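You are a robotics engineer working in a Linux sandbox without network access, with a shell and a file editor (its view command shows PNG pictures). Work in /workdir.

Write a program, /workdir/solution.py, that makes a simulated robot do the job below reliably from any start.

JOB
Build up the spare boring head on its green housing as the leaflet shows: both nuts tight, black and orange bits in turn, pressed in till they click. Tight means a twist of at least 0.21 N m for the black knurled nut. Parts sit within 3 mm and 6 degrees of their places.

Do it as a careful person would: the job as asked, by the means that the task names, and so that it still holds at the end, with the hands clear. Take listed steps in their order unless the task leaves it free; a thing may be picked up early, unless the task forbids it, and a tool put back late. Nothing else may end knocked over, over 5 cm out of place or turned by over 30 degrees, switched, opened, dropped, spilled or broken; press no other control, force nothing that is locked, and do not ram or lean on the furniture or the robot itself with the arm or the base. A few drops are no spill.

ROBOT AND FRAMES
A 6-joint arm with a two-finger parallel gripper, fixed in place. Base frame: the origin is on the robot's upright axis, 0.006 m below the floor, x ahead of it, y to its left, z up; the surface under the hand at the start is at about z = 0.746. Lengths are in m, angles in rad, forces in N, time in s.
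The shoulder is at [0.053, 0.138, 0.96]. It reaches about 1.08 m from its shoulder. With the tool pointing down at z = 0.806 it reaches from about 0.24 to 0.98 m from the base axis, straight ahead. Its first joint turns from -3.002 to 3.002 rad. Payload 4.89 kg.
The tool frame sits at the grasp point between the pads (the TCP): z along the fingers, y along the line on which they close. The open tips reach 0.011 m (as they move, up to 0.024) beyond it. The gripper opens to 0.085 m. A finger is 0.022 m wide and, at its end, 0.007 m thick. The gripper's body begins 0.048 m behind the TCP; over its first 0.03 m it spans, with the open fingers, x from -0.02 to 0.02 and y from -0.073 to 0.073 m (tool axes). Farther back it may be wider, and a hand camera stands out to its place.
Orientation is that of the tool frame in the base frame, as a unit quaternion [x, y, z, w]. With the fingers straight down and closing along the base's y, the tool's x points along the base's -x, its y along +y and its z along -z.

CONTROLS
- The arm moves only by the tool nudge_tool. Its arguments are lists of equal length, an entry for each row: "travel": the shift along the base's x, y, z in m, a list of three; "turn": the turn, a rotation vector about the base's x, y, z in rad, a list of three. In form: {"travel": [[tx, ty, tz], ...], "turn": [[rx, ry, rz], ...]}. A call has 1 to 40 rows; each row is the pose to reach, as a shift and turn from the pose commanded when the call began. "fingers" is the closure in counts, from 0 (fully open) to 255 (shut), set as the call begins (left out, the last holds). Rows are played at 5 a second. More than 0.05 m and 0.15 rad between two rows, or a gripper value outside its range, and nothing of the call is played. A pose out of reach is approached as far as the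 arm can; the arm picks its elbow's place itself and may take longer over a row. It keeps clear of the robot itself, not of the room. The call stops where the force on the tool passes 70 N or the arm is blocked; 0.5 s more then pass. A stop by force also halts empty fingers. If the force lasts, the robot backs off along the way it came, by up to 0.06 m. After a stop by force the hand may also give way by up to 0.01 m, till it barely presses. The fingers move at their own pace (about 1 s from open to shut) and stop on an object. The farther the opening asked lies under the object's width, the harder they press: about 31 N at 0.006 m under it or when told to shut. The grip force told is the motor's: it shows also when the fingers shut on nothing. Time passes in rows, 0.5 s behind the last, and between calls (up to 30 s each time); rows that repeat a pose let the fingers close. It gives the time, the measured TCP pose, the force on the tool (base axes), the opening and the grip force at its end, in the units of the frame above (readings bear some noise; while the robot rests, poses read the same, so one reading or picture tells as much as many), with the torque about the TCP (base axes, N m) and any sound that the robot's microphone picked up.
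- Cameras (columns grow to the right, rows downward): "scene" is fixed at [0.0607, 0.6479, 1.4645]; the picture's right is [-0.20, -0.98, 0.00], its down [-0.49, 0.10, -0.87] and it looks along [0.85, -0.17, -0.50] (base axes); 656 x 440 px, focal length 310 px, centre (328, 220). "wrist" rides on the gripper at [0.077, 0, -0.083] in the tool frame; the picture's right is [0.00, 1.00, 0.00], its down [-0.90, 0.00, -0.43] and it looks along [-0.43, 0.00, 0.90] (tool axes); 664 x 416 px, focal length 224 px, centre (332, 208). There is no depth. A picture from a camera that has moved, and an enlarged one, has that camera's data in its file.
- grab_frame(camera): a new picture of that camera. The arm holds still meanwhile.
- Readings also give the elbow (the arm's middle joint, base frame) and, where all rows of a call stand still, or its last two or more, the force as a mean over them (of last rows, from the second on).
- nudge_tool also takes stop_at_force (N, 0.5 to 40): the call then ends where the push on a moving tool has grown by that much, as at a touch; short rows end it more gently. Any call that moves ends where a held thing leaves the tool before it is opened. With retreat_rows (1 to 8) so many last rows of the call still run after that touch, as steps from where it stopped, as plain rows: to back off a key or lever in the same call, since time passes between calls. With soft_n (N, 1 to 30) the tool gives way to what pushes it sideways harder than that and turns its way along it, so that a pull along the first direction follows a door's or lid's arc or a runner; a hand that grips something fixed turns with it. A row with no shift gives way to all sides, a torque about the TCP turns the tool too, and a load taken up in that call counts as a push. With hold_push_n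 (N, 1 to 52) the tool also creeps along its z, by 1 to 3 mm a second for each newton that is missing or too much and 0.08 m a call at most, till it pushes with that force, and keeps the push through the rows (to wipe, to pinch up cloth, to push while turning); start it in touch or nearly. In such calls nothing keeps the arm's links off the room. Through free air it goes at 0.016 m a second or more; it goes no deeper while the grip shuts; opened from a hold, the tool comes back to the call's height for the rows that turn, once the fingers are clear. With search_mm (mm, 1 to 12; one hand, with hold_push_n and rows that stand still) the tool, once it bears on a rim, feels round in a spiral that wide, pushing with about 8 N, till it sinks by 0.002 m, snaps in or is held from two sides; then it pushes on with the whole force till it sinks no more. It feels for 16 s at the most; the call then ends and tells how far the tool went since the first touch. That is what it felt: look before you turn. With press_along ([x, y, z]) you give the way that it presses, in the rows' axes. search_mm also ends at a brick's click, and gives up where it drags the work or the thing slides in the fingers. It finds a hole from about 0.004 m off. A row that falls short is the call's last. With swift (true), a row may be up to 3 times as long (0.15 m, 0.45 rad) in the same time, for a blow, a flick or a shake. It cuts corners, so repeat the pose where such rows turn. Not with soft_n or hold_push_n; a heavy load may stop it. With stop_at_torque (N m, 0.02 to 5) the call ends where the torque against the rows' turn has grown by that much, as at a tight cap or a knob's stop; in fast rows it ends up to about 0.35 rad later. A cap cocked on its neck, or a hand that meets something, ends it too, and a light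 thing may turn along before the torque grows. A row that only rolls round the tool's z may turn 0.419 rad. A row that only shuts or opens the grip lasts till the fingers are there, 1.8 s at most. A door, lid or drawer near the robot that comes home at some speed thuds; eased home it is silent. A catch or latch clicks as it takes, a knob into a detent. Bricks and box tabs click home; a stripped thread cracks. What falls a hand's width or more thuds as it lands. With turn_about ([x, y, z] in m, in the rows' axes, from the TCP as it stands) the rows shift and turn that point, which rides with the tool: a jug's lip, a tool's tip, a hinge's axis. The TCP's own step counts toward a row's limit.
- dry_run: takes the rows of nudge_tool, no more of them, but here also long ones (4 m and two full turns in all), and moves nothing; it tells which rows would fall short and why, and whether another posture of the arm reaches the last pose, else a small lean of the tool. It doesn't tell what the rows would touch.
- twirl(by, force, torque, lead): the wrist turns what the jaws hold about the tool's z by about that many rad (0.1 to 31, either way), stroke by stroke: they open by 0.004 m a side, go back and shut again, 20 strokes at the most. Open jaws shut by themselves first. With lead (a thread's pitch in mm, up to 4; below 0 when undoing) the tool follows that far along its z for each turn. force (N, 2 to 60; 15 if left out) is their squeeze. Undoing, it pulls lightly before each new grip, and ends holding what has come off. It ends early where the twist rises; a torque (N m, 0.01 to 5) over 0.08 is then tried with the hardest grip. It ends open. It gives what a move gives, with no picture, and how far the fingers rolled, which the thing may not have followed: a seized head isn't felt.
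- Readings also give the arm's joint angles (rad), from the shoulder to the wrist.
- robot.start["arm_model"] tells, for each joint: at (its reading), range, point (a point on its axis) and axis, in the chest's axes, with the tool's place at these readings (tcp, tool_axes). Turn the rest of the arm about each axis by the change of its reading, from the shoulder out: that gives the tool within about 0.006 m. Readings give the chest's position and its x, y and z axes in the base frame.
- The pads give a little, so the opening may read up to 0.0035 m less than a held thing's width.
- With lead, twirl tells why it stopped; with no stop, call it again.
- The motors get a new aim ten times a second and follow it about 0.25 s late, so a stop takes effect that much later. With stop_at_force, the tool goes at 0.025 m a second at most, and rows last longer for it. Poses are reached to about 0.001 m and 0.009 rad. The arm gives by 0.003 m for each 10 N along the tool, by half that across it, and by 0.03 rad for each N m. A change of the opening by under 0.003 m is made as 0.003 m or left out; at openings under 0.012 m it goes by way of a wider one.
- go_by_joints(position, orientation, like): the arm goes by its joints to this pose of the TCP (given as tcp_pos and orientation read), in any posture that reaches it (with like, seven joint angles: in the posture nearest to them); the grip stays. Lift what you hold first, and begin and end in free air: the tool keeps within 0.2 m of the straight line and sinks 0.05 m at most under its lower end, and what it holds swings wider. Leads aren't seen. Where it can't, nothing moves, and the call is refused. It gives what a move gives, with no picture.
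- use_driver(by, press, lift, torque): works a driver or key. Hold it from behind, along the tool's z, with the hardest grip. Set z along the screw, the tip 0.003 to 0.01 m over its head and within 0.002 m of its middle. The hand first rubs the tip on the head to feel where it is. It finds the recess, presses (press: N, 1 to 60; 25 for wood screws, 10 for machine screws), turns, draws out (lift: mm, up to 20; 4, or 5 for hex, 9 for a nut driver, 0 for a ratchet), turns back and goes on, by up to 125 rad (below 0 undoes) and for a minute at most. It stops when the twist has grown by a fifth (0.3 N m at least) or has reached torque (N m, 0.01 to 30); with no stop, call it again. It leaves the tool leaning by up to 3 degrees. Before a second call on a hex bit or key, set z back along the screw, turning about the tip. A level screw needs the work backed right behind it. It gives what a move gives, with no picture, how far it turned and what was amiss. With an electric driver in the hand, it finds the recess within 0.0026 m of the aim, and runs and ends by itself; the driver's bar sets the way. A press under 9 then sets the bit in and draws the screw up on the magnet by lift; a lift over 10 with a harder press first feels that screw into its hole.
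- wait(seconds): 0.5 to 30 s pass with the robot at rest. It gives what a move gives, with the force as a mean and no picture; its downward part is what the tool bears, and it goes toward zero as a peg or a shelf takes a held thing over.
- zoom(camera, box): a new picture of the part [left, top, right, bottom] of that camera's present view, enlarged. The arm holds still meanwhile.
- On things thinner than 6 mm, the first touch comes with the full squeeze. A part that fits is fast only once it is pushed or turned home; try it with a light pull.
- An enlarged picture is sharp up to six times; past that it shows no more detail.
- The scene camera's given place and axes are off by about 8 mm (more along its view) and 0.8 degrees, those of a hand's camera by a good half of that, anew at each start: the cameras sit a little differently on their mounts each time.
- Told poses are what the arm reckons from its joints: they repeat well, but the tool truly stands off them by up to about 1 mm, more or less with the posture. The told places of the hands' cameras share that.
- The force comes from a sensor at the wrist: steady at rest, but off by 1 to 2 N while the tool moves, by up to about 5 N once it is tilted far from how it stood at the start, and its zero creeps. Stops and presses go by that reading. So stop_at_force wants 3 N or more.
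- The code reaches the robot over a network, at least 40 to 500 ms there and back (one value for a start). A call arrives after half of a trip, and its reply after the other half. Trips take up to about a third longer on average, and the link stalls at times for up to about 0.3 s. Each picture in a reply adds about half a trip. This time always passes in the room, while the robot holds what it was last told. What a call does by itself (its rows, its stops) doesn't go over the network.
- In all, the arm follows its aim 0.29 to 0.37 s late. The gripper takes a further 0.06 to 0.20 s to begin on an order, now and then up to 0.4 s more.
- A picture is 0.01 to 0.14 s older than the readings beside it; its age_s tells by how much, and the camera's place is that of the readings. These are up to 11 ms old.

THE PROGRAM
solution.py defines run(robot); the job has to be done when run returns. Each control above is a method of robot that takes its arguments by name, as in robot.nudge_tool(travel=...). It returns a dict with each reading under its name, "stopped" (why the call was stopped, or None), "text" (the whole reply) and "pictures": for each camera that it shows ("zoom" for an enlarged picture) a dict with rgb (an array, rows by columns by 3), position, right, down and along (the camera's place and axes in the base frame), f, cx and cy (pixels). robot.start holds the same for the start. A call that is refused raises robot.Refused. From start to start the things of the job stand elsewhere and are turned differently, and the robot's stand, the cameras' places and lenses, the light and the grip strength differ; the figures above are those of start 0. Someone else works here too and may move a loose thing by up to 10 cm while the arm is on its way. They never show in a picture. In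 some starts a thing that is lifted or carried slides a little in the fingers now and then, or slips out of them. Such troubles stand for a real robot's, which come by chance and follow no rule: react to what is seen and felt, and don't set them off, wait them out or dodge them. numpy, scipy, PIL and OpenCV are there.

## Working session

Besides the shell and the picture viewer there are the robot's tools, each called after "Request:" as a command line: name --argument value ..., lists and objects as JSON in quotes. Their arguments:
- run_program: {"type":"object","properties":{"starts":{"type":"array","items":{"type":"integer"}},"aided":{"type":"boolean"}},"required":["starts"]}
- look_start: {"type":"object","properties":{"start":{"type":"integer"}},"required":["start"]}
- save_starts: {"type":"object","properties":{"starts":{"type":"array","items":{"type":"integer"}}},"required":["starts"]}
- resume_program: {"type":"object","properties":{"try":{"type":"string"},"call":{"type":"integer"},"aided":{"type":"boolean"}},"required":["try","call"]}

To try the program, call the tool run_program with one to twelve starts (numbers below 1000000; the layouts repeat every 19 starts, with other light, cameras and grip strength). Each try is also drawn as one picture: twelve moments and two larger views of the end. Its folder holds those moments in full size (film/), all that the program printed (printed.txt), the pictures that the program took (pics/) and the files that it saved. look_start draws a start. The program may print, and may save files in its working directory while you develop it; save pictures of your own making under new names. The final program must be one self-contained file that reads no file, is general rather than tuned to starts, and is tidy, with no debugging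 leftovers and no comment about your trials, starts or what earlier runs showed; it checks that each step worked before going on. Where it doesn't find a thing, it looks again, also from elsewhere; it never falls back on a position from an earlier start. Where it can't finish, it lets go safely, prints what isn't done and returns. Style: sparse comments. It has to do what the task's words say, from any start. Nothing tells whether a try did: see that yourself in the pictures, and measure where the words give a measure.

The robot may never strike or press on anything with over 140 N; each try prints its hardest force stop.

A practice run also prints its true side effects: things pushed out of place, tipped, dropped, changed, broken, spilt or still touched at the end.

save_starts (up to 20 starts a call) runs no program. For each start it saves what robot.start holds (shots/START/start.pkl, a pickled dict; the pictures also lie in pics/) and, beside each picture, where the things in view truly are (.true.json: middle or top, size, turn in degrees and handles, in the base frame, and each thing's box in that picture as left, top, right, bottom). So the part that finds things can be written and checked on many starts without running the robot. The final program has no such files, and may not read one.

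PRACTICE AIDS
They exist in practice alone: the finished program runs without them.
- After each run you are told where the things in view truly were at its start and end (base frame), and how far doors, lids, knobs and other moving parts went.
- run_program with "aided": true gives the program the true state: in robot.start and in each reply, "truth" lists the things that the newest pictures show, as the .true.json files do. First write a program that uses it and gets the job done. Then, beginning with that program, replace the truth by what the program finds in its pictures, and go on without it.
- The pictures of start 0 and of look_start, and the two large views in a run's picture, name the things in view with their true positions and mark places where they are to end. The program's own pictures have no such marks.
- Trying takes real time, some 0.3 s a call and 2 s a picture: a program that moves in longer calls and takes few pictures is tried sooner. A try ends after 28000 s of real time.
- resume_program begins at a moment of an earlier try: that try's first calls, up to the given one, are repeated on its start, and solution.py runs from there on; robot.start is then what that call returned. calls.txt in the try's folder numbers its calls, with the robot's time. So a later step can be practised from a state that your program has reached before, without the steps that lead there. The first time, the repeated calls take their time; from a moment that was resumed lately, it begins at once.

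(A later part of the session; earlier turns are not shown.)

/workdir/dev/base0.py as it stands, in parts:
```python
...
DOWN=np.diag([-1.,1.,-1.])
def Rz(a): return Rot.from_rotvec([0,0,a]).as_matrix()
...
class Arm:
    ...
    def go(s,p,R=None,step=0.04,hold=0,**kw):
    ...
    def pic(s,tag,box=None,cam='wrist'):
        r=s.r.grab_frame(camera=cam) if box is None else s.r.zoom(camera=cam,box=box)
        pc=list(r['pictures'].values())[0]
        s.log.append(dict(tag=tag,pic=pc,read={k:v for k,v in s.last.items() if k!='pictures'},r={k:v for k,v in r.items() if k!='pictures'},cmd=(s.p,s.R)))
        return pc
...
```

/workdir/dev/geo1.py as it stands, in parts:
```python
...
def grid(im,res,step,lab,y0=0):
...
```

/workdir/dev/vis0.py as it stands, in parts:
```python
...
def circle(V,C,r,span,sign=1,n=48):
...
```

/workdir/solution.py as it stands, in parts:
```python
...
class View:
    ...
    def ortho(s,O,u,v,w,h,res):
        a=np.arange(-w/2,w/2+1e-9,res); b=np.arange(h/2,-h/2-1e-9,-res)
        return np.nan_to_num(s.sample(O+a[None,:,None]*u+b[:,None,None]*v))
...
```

View /workdir/a.png

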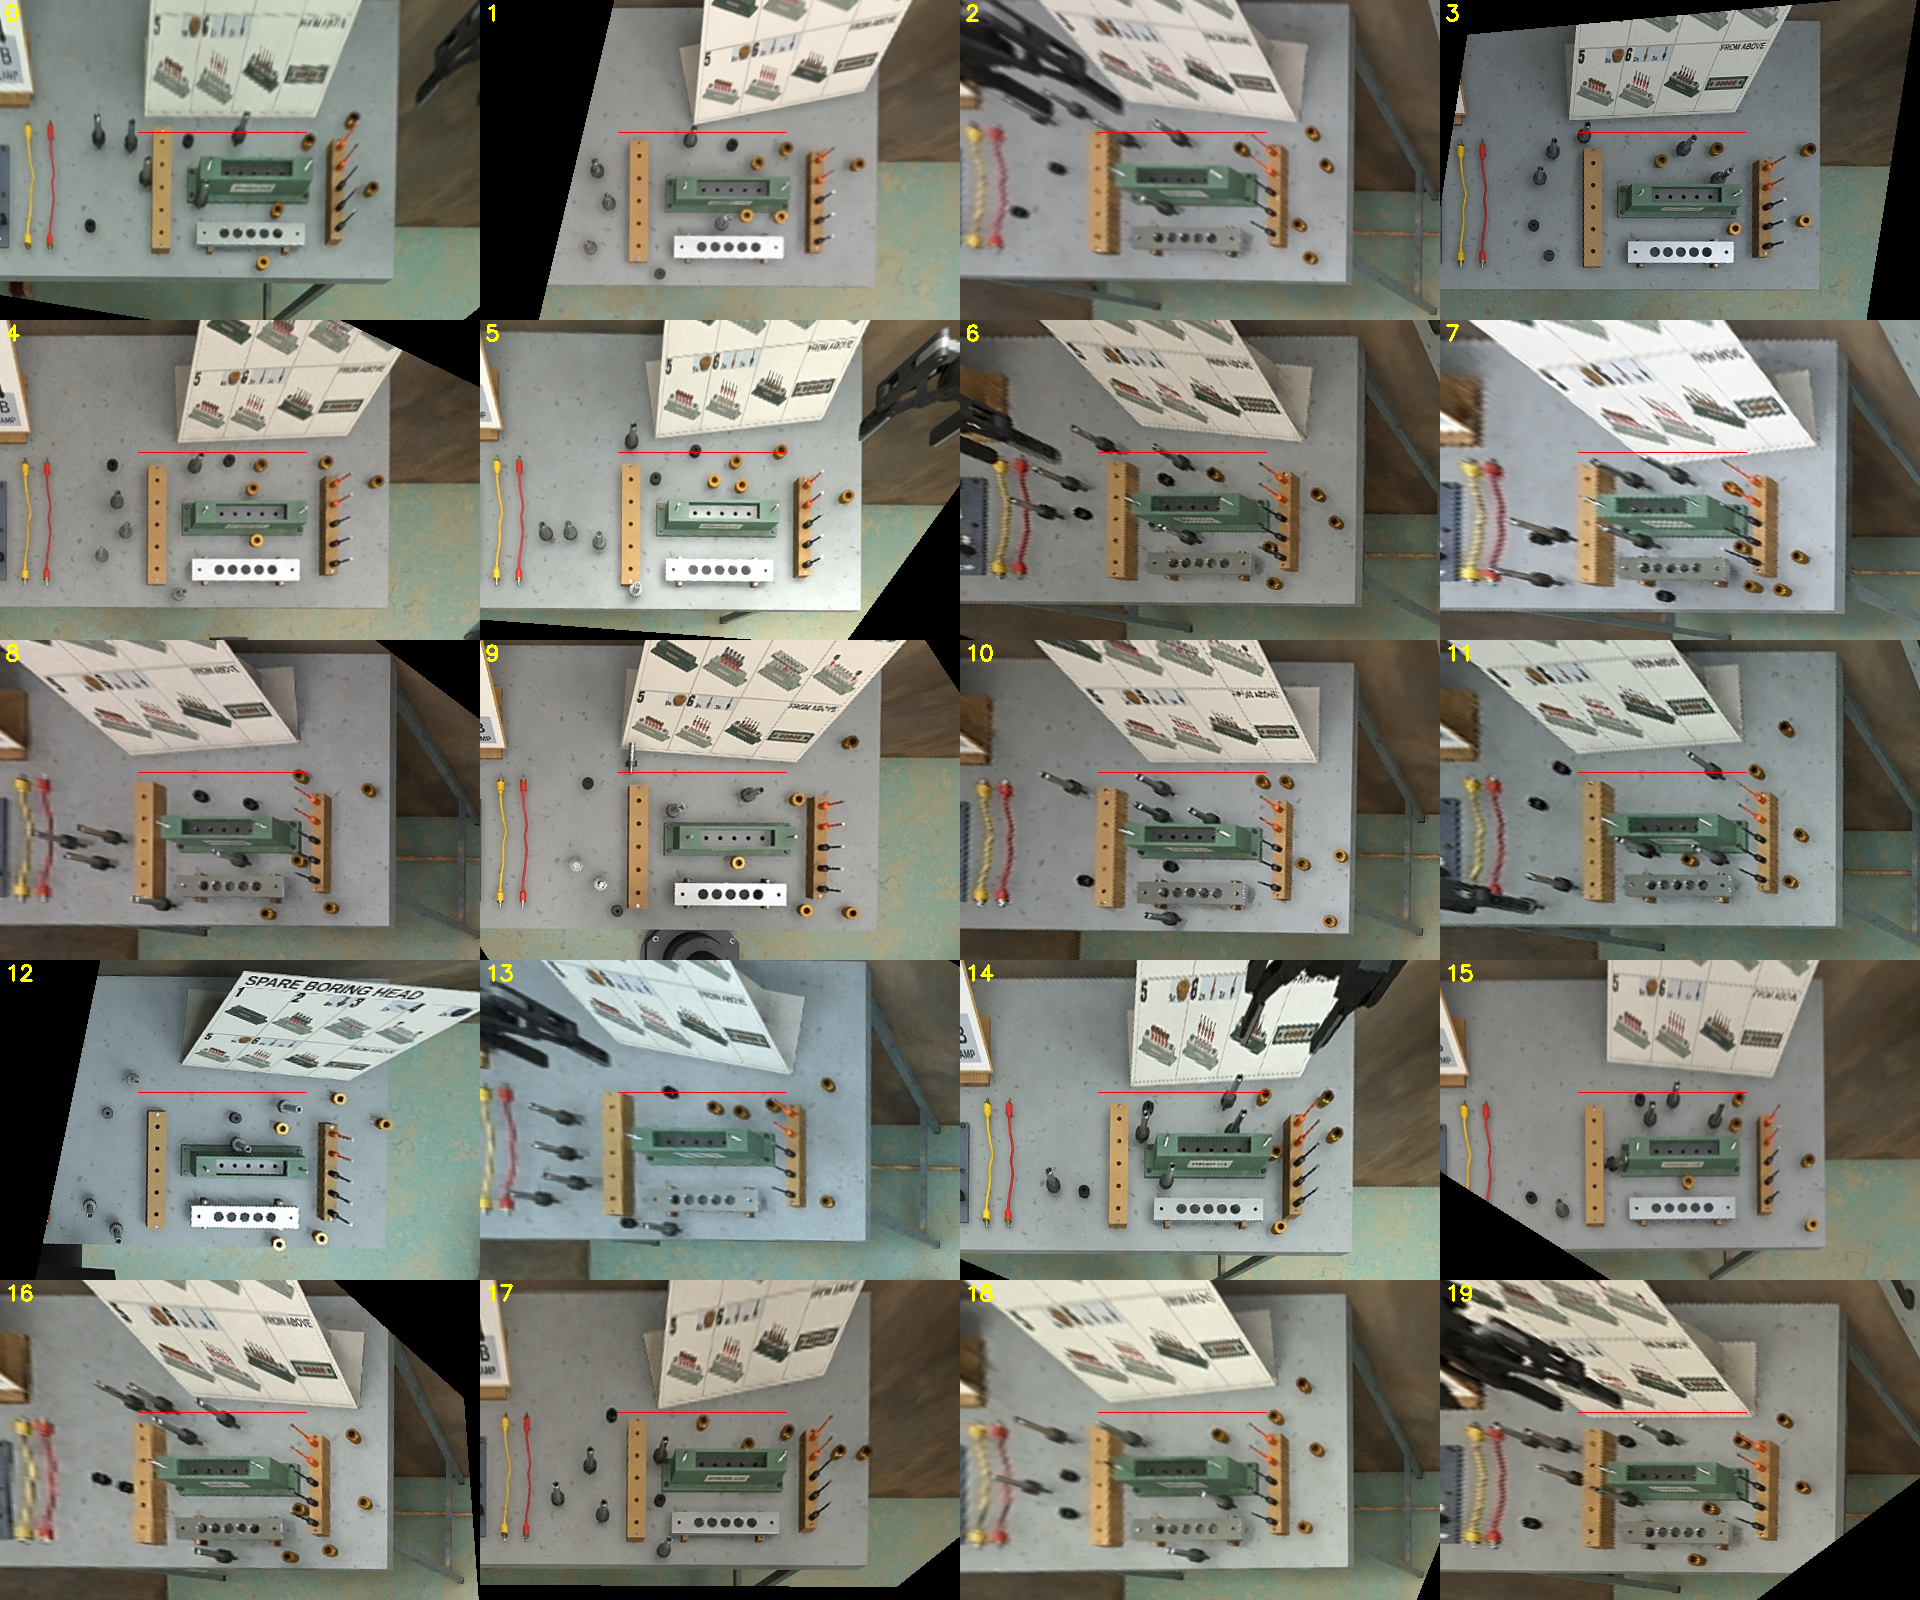

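View /workdir/b.png

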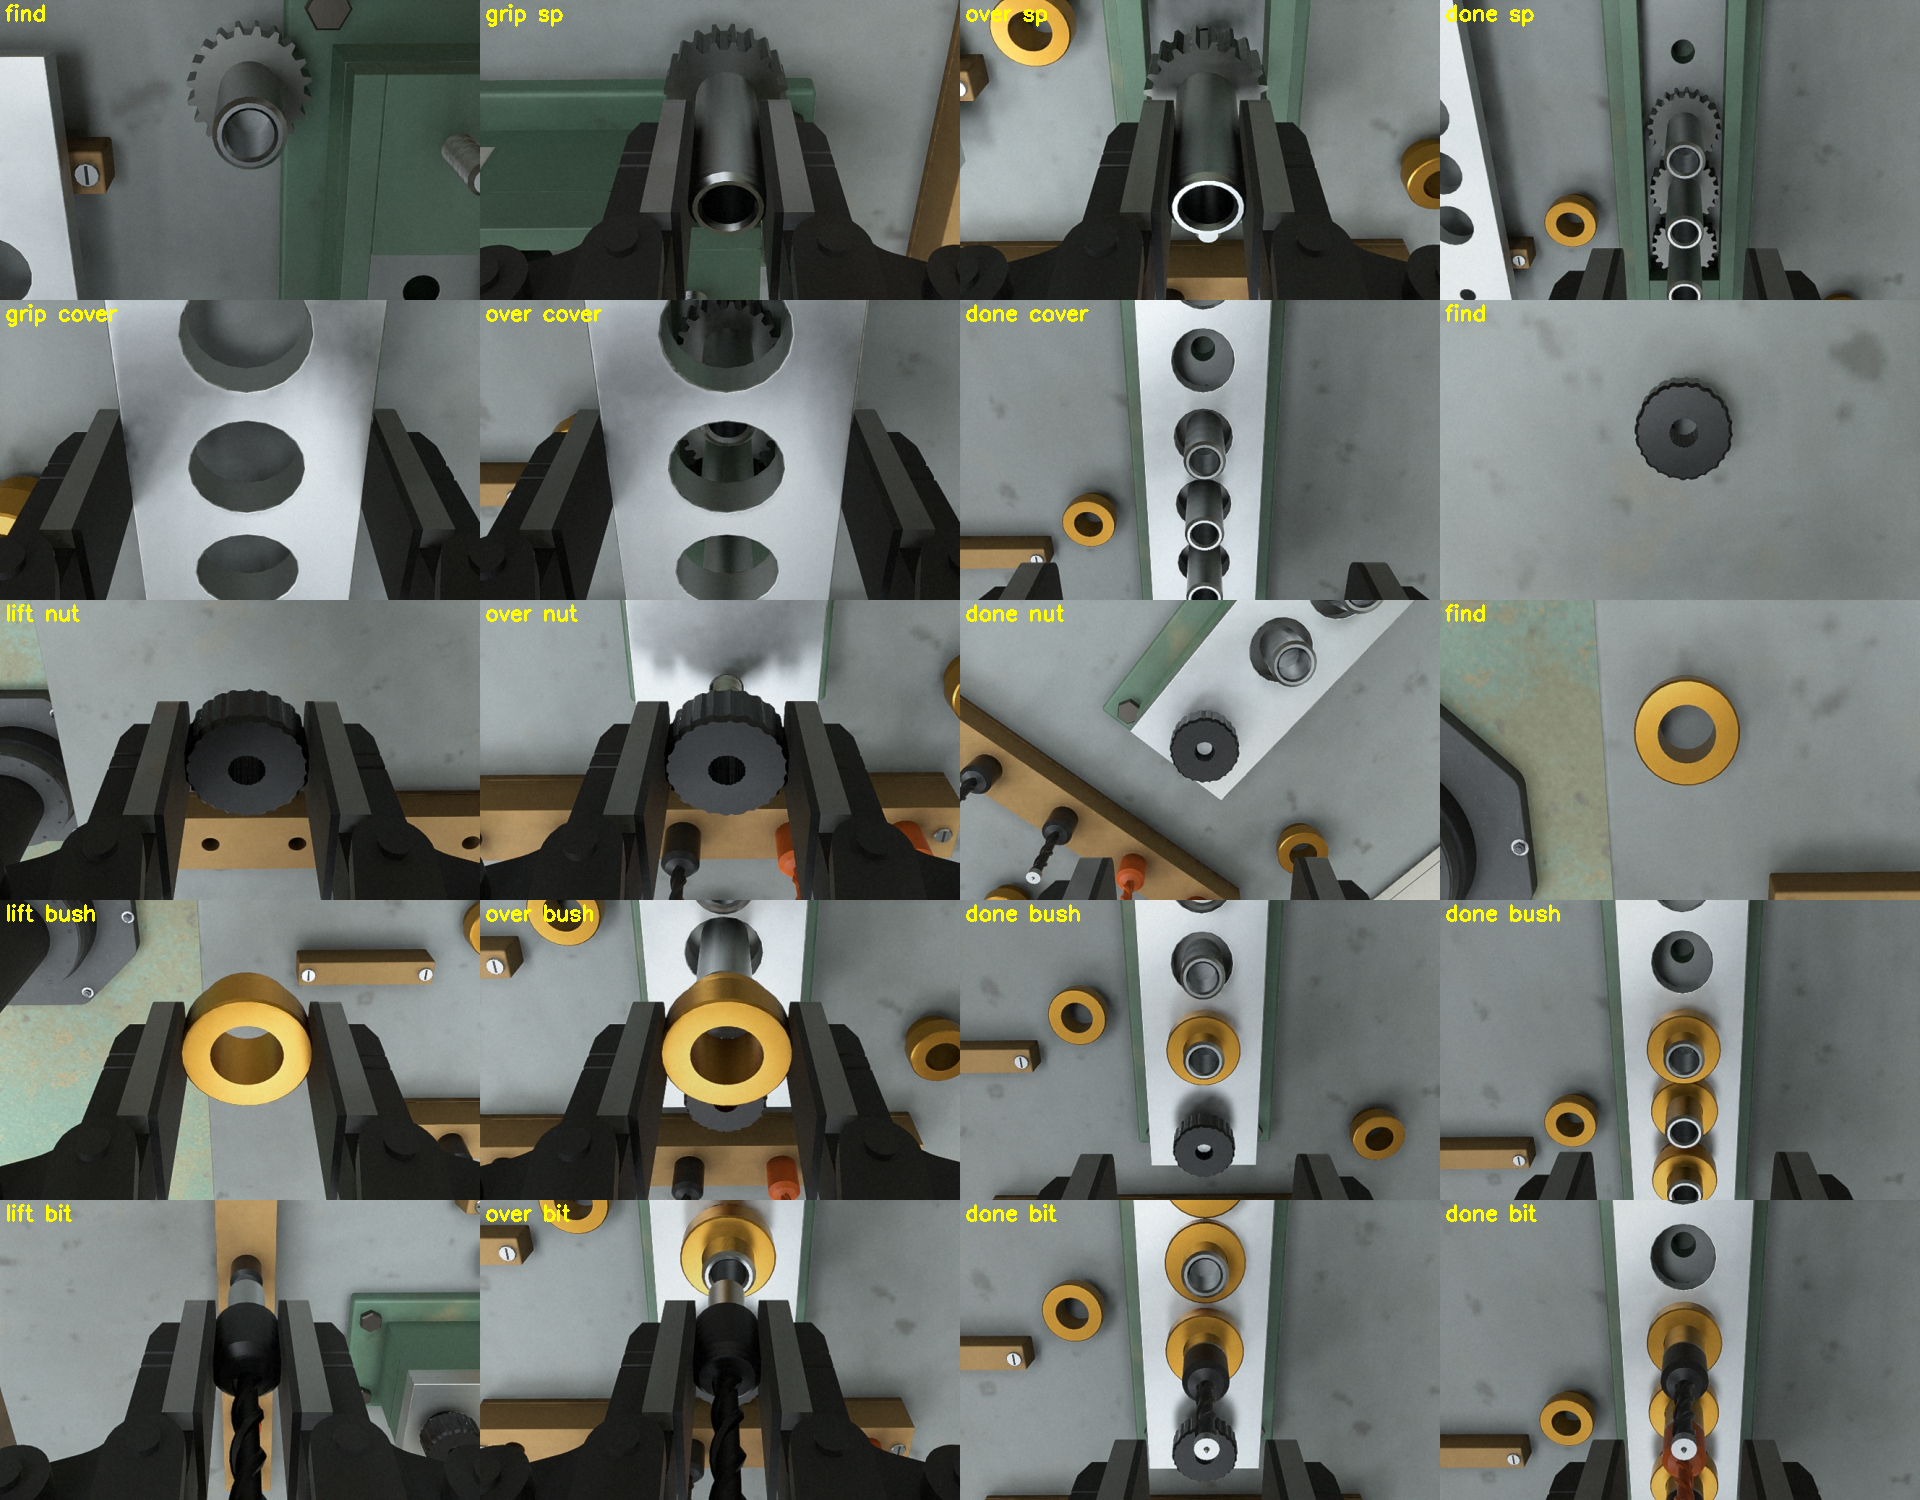

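```bash
cd /workdir && df -h . | tail -1; cat > dev/geo4.py <<'E'
from geo1 import *
ims=[]
for l in L:
    if l['tag'].startswith('fings') and l['tag']!='fings220':
        W=View(l['pic']); p=np.array(l['read']['tcp_pos'])
        ims.append(grid(W.ortho(p+.08*Z,np.array([0,-1.,0]),Z,.22,.26,3.4e-4),3.4e-4,.01,l['tag'],.08))
ims.append(ims[0]*0)
cv2.imwrite('a.png',np.vstack([np.hstack(ims[:3]),np.hstack(ims[3:])])[...,::-1])
import os
for i in sorted(map(int,os.listdir('shots')))[:6]:
    m=pickle.load(open(f'shots/{i}/start.pkl','rb'))['arm_model']; P=np.array(m['point']);A=np.array(m['axis']); n=A[1]
    fl=lambda d: np.linalg.norm(d-n*(d@n))
    print(P[0],fl(P[3]-P[1]),fl(P[4]-P[3]),(P[5]-P[0])@n,(P[6]-P[5])@A[5],(m['tcp']-P[5])@A[6])
E
python3 dev/geo4.py
cat dev/base0.py > solution.py; cat >> solution.py <<'E'
def run(robot):
    a=Arm(robot); rng=np.random.default_rng(0)
    P=np.array([.62,.3,.95]); R=Rz(-1.57)@DOWN
    a.go(P,R); t0=time.time()
    def e(): return np.round((np.array(a.last['tcp_pos'])-P)*1000,1).tolist()
    for k in range(2):
        a.go(P+rng.normal(size=3)*.03); a.go(P); o=[e()]
        for i in range(3): a.go(P); o.append(e())
        print('still',o)
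    for k in range(3):
        a.go(P+rng.normal(size=3)*.03); a.go(P,hold=1); o=[e()]
        for i in range(4): a.go(a.p-np.array(o[-1])/1000); o.append(e())
        print('corr',o)
    a.go(P); o=[]
    for i in range(10): a.go(P+[i*.0002,0,0]); o.append(e())
    print('steps',o)
    a.go(P); o=[]
    for i in range(6): a.go(P-[0,0,i*.003]); o.append(e())
    print('zsteps',o)
    print(time.time()-t0,a.last['time']); t0=time.time()
    for i in range(4): a.pic('x',[132,0,532,250])
    print(time.time()-t0); t0=time.time()
    print(robot.dry_run(travel=[[0,0,-.05],[.5,.3,-.1],[0,0,0]],turn=[[0,0,0],[0,0,1],[0,0,4]]))
    print(robot.dry_run(travel=[[0,0,-.05],[.1,0,0]],turn=[[0,0,0],[0,0,4]]))
    print(time.time()-t0, time.strftime('%X'))
E
```

```text
/dev/vda        252G  1.7G   80G   3% /
[0.06 0.   0.  ] 0.42502637395847964 0.3919767589915881 0.13395332 -0.10008193999999992 0.24206777000000002
[0.06 0.   0.  ] 0.42501544719016693 0.3920087472619102 0.13402694 -0.10002739000000002 0.24197180000000001
[0.06 0.   0.  ] 0.42495522666085667 0.39198993583411257 0.13394594999999998 -0.10002565 0.24210992000000003
[0.06 0.   0.  ] 0.42494814402420367 0.39201214170881404 0.13400787999999997 -0.10000548000000002 0.24209266000000002
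[0.06 0.   0.  ] 0.42502545586283363 0.392050052707918 0.13401221 -0.10009081999999997 0.2419775
[0.06 0.   0.  ] 0.425041438270574 0.3919250168771738 0.13402826 -0.09995965999999998 0.24205024000000003
```

Request:
run_program --starts '[1,2,3,4]'

```text
start 1: the program ran to its end; ended at 46 s after 53 calls; force stops 0; side effects: none; picture: runs/008_start1/film.png
truly, at the start (base frame, m): geared spindle middle [0.621, 0.449, 0.783], turned -81.0 degrees; geared spindle middle [0.813, 0.541, 0.783], turned 16.0 degrees; geared spindle middle [0.647, 0.723, 0.783], turned -128.0 degrees; geared spindle middle [0.723, 0.757, 0.783], turned 130.0 degrees; geared spindle middle [0.538, 0.758, 0.783], turned 74.0 degrees; head cover middle [0.566, 0.429, 0.769], turned -86.0 degrees; bronze bush middle [0.817, 0.307, 0.757], turned -153.0 degrees; bronze bush middle [0.647, 0.39, 0.758], turned -166.0 degrees; bronze bush middle [0.651, 0.307, 0.757], turned 50.0 degrees; bronze bush middle [0.792, 0.133, 0.757], turned 171.0 degrees; bronze bush middle [0.777, 0.373, 0.757], turned -79.0 degrees; black knurled nut middle [0.491, 0.586, 0.757], turned -175.0 degrees; black knurled nut middle [0.817, 0.437, 0.757], turned -167.0 degrees; black boring bit middle [0.596, 0.221, 0.79], turned -86.0 degrees; orange boring bit middle [0.74, 0.232, 0.79], turned -86.0 degrees; black boring bit middle [0.644, 0.224, 0.79], turned -86.0 degrees
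truly, at the end (base frame, m): geared spindle middle [0.621, 0.449, 0.783], turned -81.0 degrees; geared spindle middle [0.813, 0.541, 0.783], turned 16.0 degrees; geared spindle middle [0.647, 0.723, 0.783], turned -128.0 degrees; geared spindle middle [0.723, 0.757, 0.783], turned 130.0 degrees; geared spindle middle [0.538, 0.758, 0.783], turned 74.0 degrees; head cover middle [0.566, 0.429, 0.769], turned -86.0 degrees; bronze bush middle [0.817, 0.307, 0.757], turned -153.0 degrees; bronze bush middle [0.647, 0.39, 0.758], turned -166.0 degrees; bronze bush middle [0.651, 0.307, 0.757], turned 50.0 degrees; bronze bush middle [0.777, 0.373, 0.757], turned -79.0 degrees; black knurled nut middle [0.491, 0.586, 0.757], turned -175.0 degrees; black knurled nut middle [0.817, 0.437, 0.757], turned -167.0 degrees; black boring bit middle [0.596, 0.221, 0.79], turned -86.0 degrees; orange boring bit middle [0.74, 0.232, 0.79], turned -86.0 degrees; black boring bit middle [0.644, 0.224, 0.79], turned -86.0 degrees; orange boring bit middle [0.787, 0.235, 0.79], turned -86.0 degrees
still [[0.3, -0.3, -0.2], [0.3, -0.4, -0.3], [0.3, -0.4, -0.3], [0.3, -0.4, -0.2]]
still [[-0.2, -0.1, -0.2], [-0.3, -0.3, -0.2], [-0.3, -0.3, -0.3], [-0.3, -0.3, -0.3]]
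corr [[0.3, -0.5, -0.1], [-0.7, 0.7, -0.3], [0.3, -0.3, 0.8], [0.4, -0.5, -0.1], [-0.6, 0.9, 0.0]]
corr [[-0.1, 0.2, 0.3], [-0.2, 0.1, 0.4], [-0.1, 0.1, -0.8], [-0.1, -0.1, 0.4], [0.8, 0.1, -0.8]]
corr [[-0.5, 0.3, -0.2], [0.6, 0.2, -0.1], [-0.4, -0.6, 0.1], [-0.3, 0.7, 0.2], [0.4, -0.7, 0.0]]
steps [[-0.2, 0.6, 0.2], [-0.2, 0.6, 0.1], [-0.2, 0.6, 0.1], [0.8, 0.4, 0.0], [0.8, 0.4, 0.1], [0.8, 0.4, 0.1], [0.8, 0.5, 0.1], [0.8, 0.4, 0.0], [1.8, 0.3, -0.1], [1.8, 0.3, 0.0]]
zsteps [[-0.3, 0.7, -0.2], [-0.4, 0.5, -3.0], [-0.4, 0.5, -6.2], [-0.5, 0.6, -9.2], [-0.5, 0.4, -12.3], [-0.5, 0.4, -15.4]]
23.21275782585144 45.5
1.4731948375701904
{'stopped': None, 'text': 'would fall short: row 2, 3 (row 2: joint 3 at its end (1 is at the shoulder); short by 0.304 m and 0.524 rad; another posture of the arm reaches the last pose)', 'would fall short': 'row 2, 3 (row 2: joint 3 at its end (1 is at the shoulder); short by 0.304 m and 0.524 rad; another posture of the arm reaches the last pose)', 'pictures': {}}
{'stopped': None, 'text': 'every row is in reach', 'every row is in reach': '', 'pictures': {}}
0.2686164379119873 22:05:02

start 2: the program ran to its end; ended at 58 s after 53 calls; force stops 0; side effects: none; picture: runs/008_start2/film.png
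truly, at the start (base frame, m): geared spindle middle [0.806, 0.336, 0.784], turned -139.0 degrees; geared spindle middle [0.864, 0.67, 0.784], turned 103.0 degrees; geared spindle middle [0.878, 0.58, 0.784], turned 146.0 degrees; geared spindle middle [0.641, 0.374, 0.784], turned -122.0 degrees; geared spindle middle [0.806, 0.464, 0.784], turned 135.0 degrees; head cover middle [0.568, 0.327, 0.77], turned -92.0 degrees; bronze bush middle [0.601, 0.062, 0.758], turned -102.0 degrees; bronze bush middle [0.788, 0.199, 0.758], turned 147.0 degrees; bronze bush middle [0.745, -0.008, 0.758], turned -155.0 degrees; bronze bush middle [0.52, 0.037, 0.758], turned 163.0 degrees; bronze bush middle [0.823, 0.025, 0.758], turned -78.0 degrees; black knurled nut middle [0.749, 0.654, 0.757], turned -36.0 degrees; black boring bit middle [0.575, 0.116, 0.791], turned -92.0 degrees; orange boring bit middle [0.719, 0.112, 0.791], turned -92.0 degrees; black boring bit middle [0.623, 0.115, 0.791], turned -92.0 degrees; orange boring bit middle [0.767, 0.11, 0.791], turned -92.0 degrees
truly, at the end (base frame, m): geared spindle middle [0.806, 0.336, 0.784], turned -139.0 degrees; geared spindle middle [0.878, 0.58, 0.784], turned 146.0 degrees; geared spindle middle [0.641, 0.374, 0.784], turned -122.0 degrees; geared spindle middle [0.806, 0.464, 0.784], turned 135.0 degrees; head cover middle [0.568, 0.327, 0.77], turned -92.0 degrees; bronze bush middle [0.601, 0.062, 0.758], turned -102.0 degrees; bronze bush middle [0.788, 0.199, 0.758], turned 147.0 degrees; bronze bush middle [0.745, -0.008, 0.758], turned -155.0 degrees; bronze bush middle [0.52, 0.037, 0.758], turned 163.0 degrees; bronze bush middle [0.823, 0.025, 0.758], turned -78.0 degrees; black boring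 bit middle [0.575, 0.116, 0.791], turned -92.0 degrees; orange boring bit middle [0.719, 0.112, 0.791], turned -92.0 degrees; black boring bit middle [0.623, 0.115, 0.791], turned -92.0 degrees; orange boring bit middle [0.767, 0.11, 0.791], turned -92.0 degrees; black boring bit middle [0.671, 0.113, 0.791], turned -92.0 degrees; leaflet middle [0.983, 0.262, 0.882], turned -98.0 degrees
still [[-0.4, -0.2, 0.2], [-0.4, -0.4, 0.1], [-0.4, -0.4, 0.1], [-0.4, -0.4, 0.1]]
still [[-0.4, -0.1, 0.7], [-0.5, -0.2, 0.6], [-0.5, -0.2, 0.6], [-0.5, -0.2, 0.6]]
corr [[-0.2, -0.2, 0.1], [-0.1, -0.1, 0.0], [-0.1, -0.1, 0.0], [-0.1, -0.1, 0.0], [0.5, 0.6, 0.0]]
corr [[-0.2, -0.2, 0.5], [0.1, -0.5, -0.6], [0.4, 0.2, 0.3], [0.5, 0.2, 0.4], [-0.9, 0.1, -0.5]]
corr [[-0.4, -0.5, -0.4], [0.2, 0.6, 0.8], [0.8, 0.0, 0.0], [-0.5, -0.4, -0.1], [-0.5, -0.4, -0.2]]
steps [[-0.5, -0.4, -0.2], [-0.5, -0.4, -0.2], [0.9, 0.0, -0.4], [0.9, 0.1, -0.4], [0.9, 0.1, -0.4], [0.9, 0.1, -0.4], [0.9, 0.1, -0.4], [0.9, 0.1, -0.4], [1.5, -0.6, -0.2], [1.5, -0.6, -0.1]]
zsteps [[0.1, -0.3, -0.4], [0.1, -0.4, -3.3], [0.0, -0.1, -6.0], [0.1, 0.0, -9.1], [0.1, -0.4, -11.9], [0.0, -0.2, -15.1]]
28.895057201385498 56.2
2.2133255004882812
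{'stopped': None, 'text': 'would fall short: row 2, 3 (row 2: joint 3 at its end (1 is at the shoulder); short by 0.304 m and 0.524 rad; another posture of the arm reaches the last pose)', 'would fall short': 'row 2, 3 (row 2: joint 3 at its end (1 is at the shoulder); short by 0.304 m and 0.524 rad; another posture of the arm reaches the last pose)', 'pictures': {}}
{'stopped': None, 'text': 'every row is in reach', 'every row is in reach': '', 'pictures': {}}
0.4903690814971924 22:05:09

start 3: the program ran to its end; ended at 64 s after 53 calls; force stops 0; side effects: none; picture: runs/008_start3/film.png
truly, at the start (base frame, m): geared spindle middle [0.793, 0.626, 0.771], turned 91.0 degrees; geared spindle middle [0.825, 0.307, 0.771], turned 111.0 degrees; geared spindle middle [0.727, 0.653, 0.771], turned 100.0 degrees; geared spindle middle [0.837, 0.552, 0.771], turned -45.0 degrees; geared spindle middle [0.757, 0.216, 0.771], turned -134.0 degrees; head cover middle [0.571, 0.296, 0.757], turned -86.0 degrees; bronze bush middle [0.641, 0.161, 0.746], turned 173.0 degrees; bronze bush middle [0.853, -0.012, 0.746], turned 97.0 degrees; bronze bush middle [0.674, -0.014, 0.746], turned -20.0 degrees; bronze bush middle [0.796, 0.356, 0.746], turned 87.0 degrees; bronze bush middle [0.837, 0.219, 0.746], turned 32.0 degrees; black knurled nut middle [0.542, 0.617, 0.745], turned -108.0 degrees; black knurled nut middle [0.614, 0.66, 0.745], turned -164.0 degrees; black boring bit middle [0.6, 0.087, 0.778], turned -86.0 degrees; orange boring bit middle [0.744, 0.097, 0.778], turned -86.0 degrees; black boring bit middle [0.648, 0.091, 0.778], turned -86.0 degrees
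truly, at the end (base frame, m): geared spindle middle [0.793, 0.626, 0.771], turned 91.0 degrees; geared spindle middle [0.825, 0.307, 0.771], turned 111.0 degrees; geared spindle middle [0.727, 0.653, 0.771], turned 100.0 degrees; geared spindle middle [0.837, 0.552, 0.771], turned -45.0 degrees; geared spindle middle [0.757, 0.216, 0.771], turned -134.0 degrees; head cover middle [0.571, 0.296, 0.757], turned -86.0 degrees; bronze bush middle [0.641, 0.161, 0.746], turned 173.0 degrees; bronze bush middle [0.674, -0.014, 0.746], turned -20.0 degrees; bronze bush middle [0.796, 0.356, 0.746], turned 87.0 degrees; bronze bush middle [0.837, 0.219, 0.746], turned 32.0 degrees; black knurled nut middle [0.542, 0.617, 0.745], turned -108.0 degrees; black knurled nut middle [0.614, 0.66, 0.745], turned -164.0 degrees; black boring bit middle [0.6, 0.087, 0.778], turned -86.0 degrees; orange boring bit middle [0.744, 0.097, 0.778], turned -86.0 degrees; black boring bit middle [0.648, 0.091, 0.778], turned -86.0 degrees; black boring bit middle [0.696, 0.094, 0.778], turned -86.0 degrees
still [[-0.4, 0.1, 0.5], [-0.2, 0.1, 0.0], [-0.2, 0.2, 0.1], [-0.2, 0.1, 0.0]]
still [[0.3, -0.1, 0.0], [0.2, -0.2, -0.1], [0.2, -0.1, -0.2], [0.2, -0.2, -0.2]]
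corr [[-0.2, 0.4, 0.4], [-0.3, -0.4, -0.1], [0.7, 0.5, 0.1], [-0.2, -0.6, -0.9], [-0.4, -0.5, 0.4]]
corr [[0.3, 0.2, 0.1], [0.3, 0.2, 0.2], [-0.8, -0.8, 0.1], [-0.1, 0.2, -0.2], [0.0, 0.2, -0.1]]
corr [[0.0, 0.2, -0.2], [-0.2, 0.2, -0.2], [0.1, -0.7, 0.7], [0.1, 0.5, -0.5], [0.1, -0.4, 0.7]]
steps [[0.1, -0.3, 0.6], [0.0, -0.3, 0.6], [0.0, -0.3, 0.6], [0.1, -0.3, 0.6], [0.1, -0.3, 0.6], [0.8, -0.7, -0.1], [0.7, -0.6, -0.1], [0.7, -0.6, -0.1], [1.5, 0.3, -0.3], [1.5, 0.2, -0.1]]
zsteps [[-0.3, 0.1, -0.2], [-0.4, 0.3, -3.2], [-0.1, 0.3, -6.4], [-0.2, 0.3, -9.2], [0.0, 0.3, -12.3], [-0.2, 0.3, -15.2]]
29.997400283813477 60.6
2.5532305240631104
{'stopped': None, 'text': 'would fall short: row 2, 3 (row 2: joint 3 at its end (1 is at the shoulder); short by 0.304 m and 0.524 rad; another posture of the arm reaches the last pose)', 'would fall short': 'row 2, 3 (row 2: joint 3 at its end (1 is at the shoulder); short by 0.304 m and 0.524 rad; another posture of the arm reaches the last pose)', 'pictures': {}}
{'stopped': None, 'text': 'every row is in reach', 'every row is in reach': '', 'pictures': {}}
0.6608924865722656 22:05:10

start 4: the program ran to its end; ended at 49 s after 53 calls; force stops 0; side effects: none; picture: runs/008_start4/film.png
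truly, at the start (base frame, m): geared spindle middle [0.793, 0.417, 0.769], turned 53.0 degrees; geared spindle middle [0.484, 0.468, 0.769], turned -11.0 degrees; geared spindle middle [0.586, 0.651, 0.769], turned -111.0 degrees; geared spindle middle [0.714, 0.61, 0.769], turned 156.0 degrees; geared spindle middle [0.641, 0.591, 0.769], turned 2.0 degrees; head cover middle [0.536, 0.304, 0.755], turned -92.0 degrees; bronze bush middle [0.794, 0.091, 0.743], turned 1.0 degrees; bronze bush middle [0.742, -0.031, 0.743], turned 53.0 degrees; bronze bush middle [0.608, 0.27, 0.743], turned -36.0 degrees; bronze bush middle [0.794, 0.252, 0.743], turned 46.0 degrees; bronze bush middle [0.737, 0.274, 0.743], turned -124.0 degrees; black knurled nut middle [0.811, 0.616, 0.742], turned -2.0 degrees; black knurled nut middle [0.81, 0.327, 0.742], turned 132.0 degrees; black boring bit middle [0.541, 0.094, 0.776], turned -92.0 degrees; orange boring bit middle [0.685, 0.087, 0.776], turned -92.0 degrees; black boring bit middle [0.589, 0.091, 0.776], turned -92.0 degrees
truly, at the end (base frame, m): geared spindle middle [0.793, 0.417, 0.769], turned 53.0 degrees; geared spindle middle [0.484, 0.468, 0.769], turned -11.0 degrees; geared spindle middle [0.586, 0.651, 0.769], turned -111.0 degrees; geared spindle middle [0.714, 0.61, 0.769], turned 156.0 degrees; geared spindle middle [0.641, 0.591, 0.769], turned 2.0 degrees; head cover middle [0.536, 0.304, 0.755], turned -92.0 degrees; bronze bush middle [0.742, -0.031, 0.743], turned 53.0 degrees; bronze bush middle [0.608, 0.27, 0.743], turned -36.0 degrees; bronze bush middle [0.794, 0.252, 0.743], turned 46.0 degrees; bronze bush middle [0.737, 0.274, 0.743], turned -124.0 degrees; black knurled nut middle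 [0.811, 0.616, 0.742], turned -2.0 degrees; black knurled nut middle [0.81, 0.327, 0.742], turned 132.0 degrees; black boring bit middle [0.541, 0.094, 0.776], turned -92.0 degrees; orange boring bit middle [0.685, 0.087, 0.776], turned -92.0 degrees; black boring bit middle [0.589, 0.091, 0.776], turned -92.0 degrees; orange boring bit middle [0.733, 0.085, 0.776], turned -92.0 degrees
still [[-0.2, -0.2, 0.7], [0.0, -0.1, 0.0], [0.0, -0.1, 0.0], [0.0, -0.1, 0.0]]
still [[0.1, 0.4, 0.2], [0.0, 0.4, 0.1], [0.0, 0.4, 0.1], [0.0, 0.4, 0.1]]
corr [[-0.5, -0.1, 0.1], [0.5, -0.4, 0.1], [-0.1, 0.0, 0.1], [-0.1, 0.0, 0.1], [-0.1, 0.0, 0.1]]
corr [[-0.5, 0.2, -0.5], [0.6, -0.8, 0.6], [-0.1, 0.7, 0.0], [-0.2, -0.2, -0.4], [-0.4, -0.1, 0.7]]
corr [[0.2, -0.3, 0.2], [0.0, -0.2, 0.2], [0.0, -0.2, 0.2], [-0.3, 1.0, -1.1], [0.2, -0.8, 0.5]]
steps [[0.1, -0.7, 0.5], [0.1, -0.7, 0.5], [0.1, -0.7, 0.5], [0.1, -0.7, 0.5], [0.4, 0.6, 0.4], [0.4, 0.5, 0.5], [1.1, 0.1, -0.3], [0.9, 0.2, -0.2], [0.9, 0.2, -0.2], [1.9, -0.3, -0.1]]
zsteps [[0.0, -0.2, -0.1], [-0.3, -0.1, -2.9], [-0.1, 0.1, -6.1], [-0.3, 0.0, -9.3], [-0.2, 0.0, -12.1], [-0.1, 0.2, -15.2]]
25.23035717010498 48.8
1.5965156555175781
{'stopped': None, 'text': 'would fall short: row 2, 3 (row 2: joint 3 at its end (1 is at the shoulder); short by 0.304 m and 0.524 rad; another posture of the arm reaches the last pose)', 'would fall short': 'row 2, 3 (row 2: joint 3 at its end (1 is at the shoulder); short by 0.304 m and 0.524 rad; another posture of the arm reaches the last pose)', 'pictures': {}}
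{'stopped': None, 'text': 'every row is in reach', 'every row is in reach': '', 'pictures': {}}
0.2691981792449951 22:05:04
```

View /workdir/a.png

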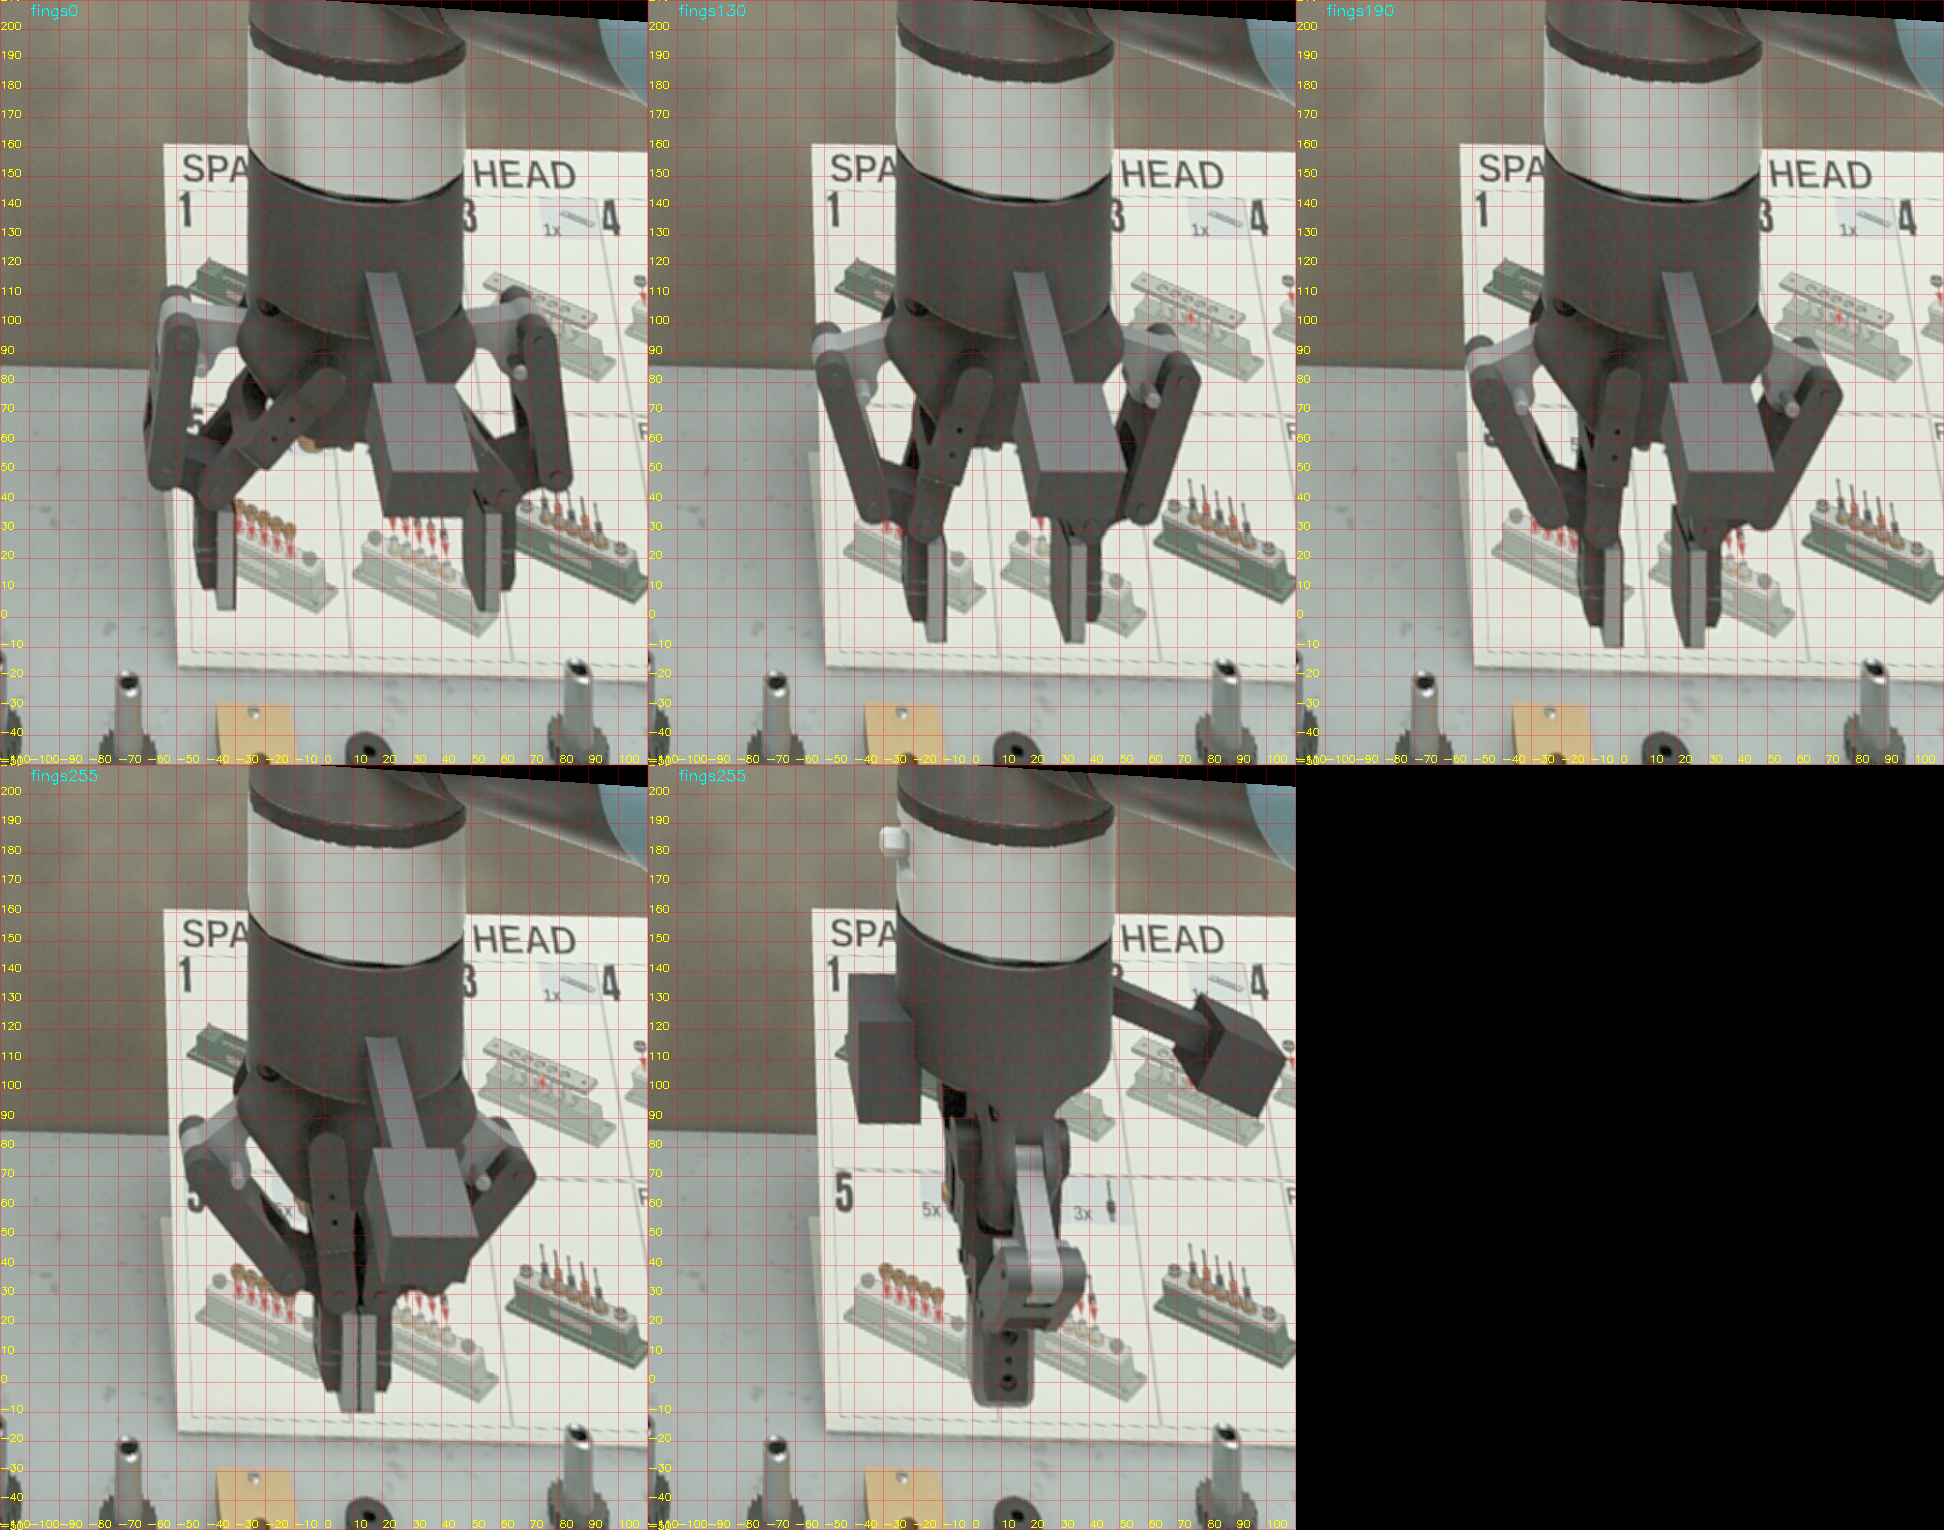

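```bash
cd /workdir && cat > dev/geo5.py <<'E'
from geo1 import *
L0=pickle.load(open('runs/004_start0/log.pkl','rb'))[:-1]
Vs=[View(l['pic'],corr) for l in L0+L if not l['tag'].startswith('fings') and not l['tag'].startswith('side')]
Rw=np.array([u,v,Z])
for k in range(-2,3):
    X=H-.215*u+(-.02+.054*k)*v+.026*Z
    for it in range(3):
        rays=[];rr=[]
        for W in Vs:
            if W.c[2]<.9: continue
            o=circle(W,X,.0053,.003)
            if o and o[2]<3e-4 and abs(o[1]-.0053)<.0007: d=o[0]-W.c; rays.append((W.c,d/np.linalg.norm(d))); rr.append(o[1])
        A=sum(np.eye(3)-np.outer(d,d) for c,d in rays); b=sum((np.eye(3)-np.outer(d,d))@c for c,d in rays)
        X=np.linalg.solve(A,b)
    print(k,len(rays),(Rw@(X-H)*1000).round(2),np.mean(rr))
W=[View(l['pic'],corr) for l in L if l['tag']=='full'][5]
cv2.imwrite('a.png',np.vstack([grid(W.ortho(H+.052*Z,u,v,.5,.14,3e-4),3e-4,.01,''),grid(View(L0[12]['pic'],corr).ortho(H+.008*Z-.06*v,u,v,.5,.24,3e-4),3e-4,.01,'',-.06)])[...,::-1])
E
python3 dev/geo5.py; grep -h -o '{"name": "leaflet[^}]*}' shots/*/pics/*.true.json | head -3; python3 - <<'E'
import pickle
for r in('004_start0','006_start0','007_start0'):
    L=pickle.load(open(f'/workdir/runs/{r}/log.pkl','rb'))
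    S={}
    for l in L:
        for t in l['r'].get('truth',[]): S.setdefault(t['name'],t)
    print(r,[t for k,t in S.items() if k.split()[-1] not in('spindle','bush','nut','bit','cover')])
E
```

```text
-2 14 [-214.64 -128.52   23.39] 0.005377157914828549
-1 13 [-214.62  -74.43   23.55] 0.00539743672766406
0 8 [-215.2   -20.08   23.19] 0.005438244719003315
1 7 [-214.65   33.76   23.6 ] 0.005441562423693092
2 6 [-214.81   87.09   23.73] 0.005456772921361055
004_start0 []
006_start0 []
007_start0 []
```

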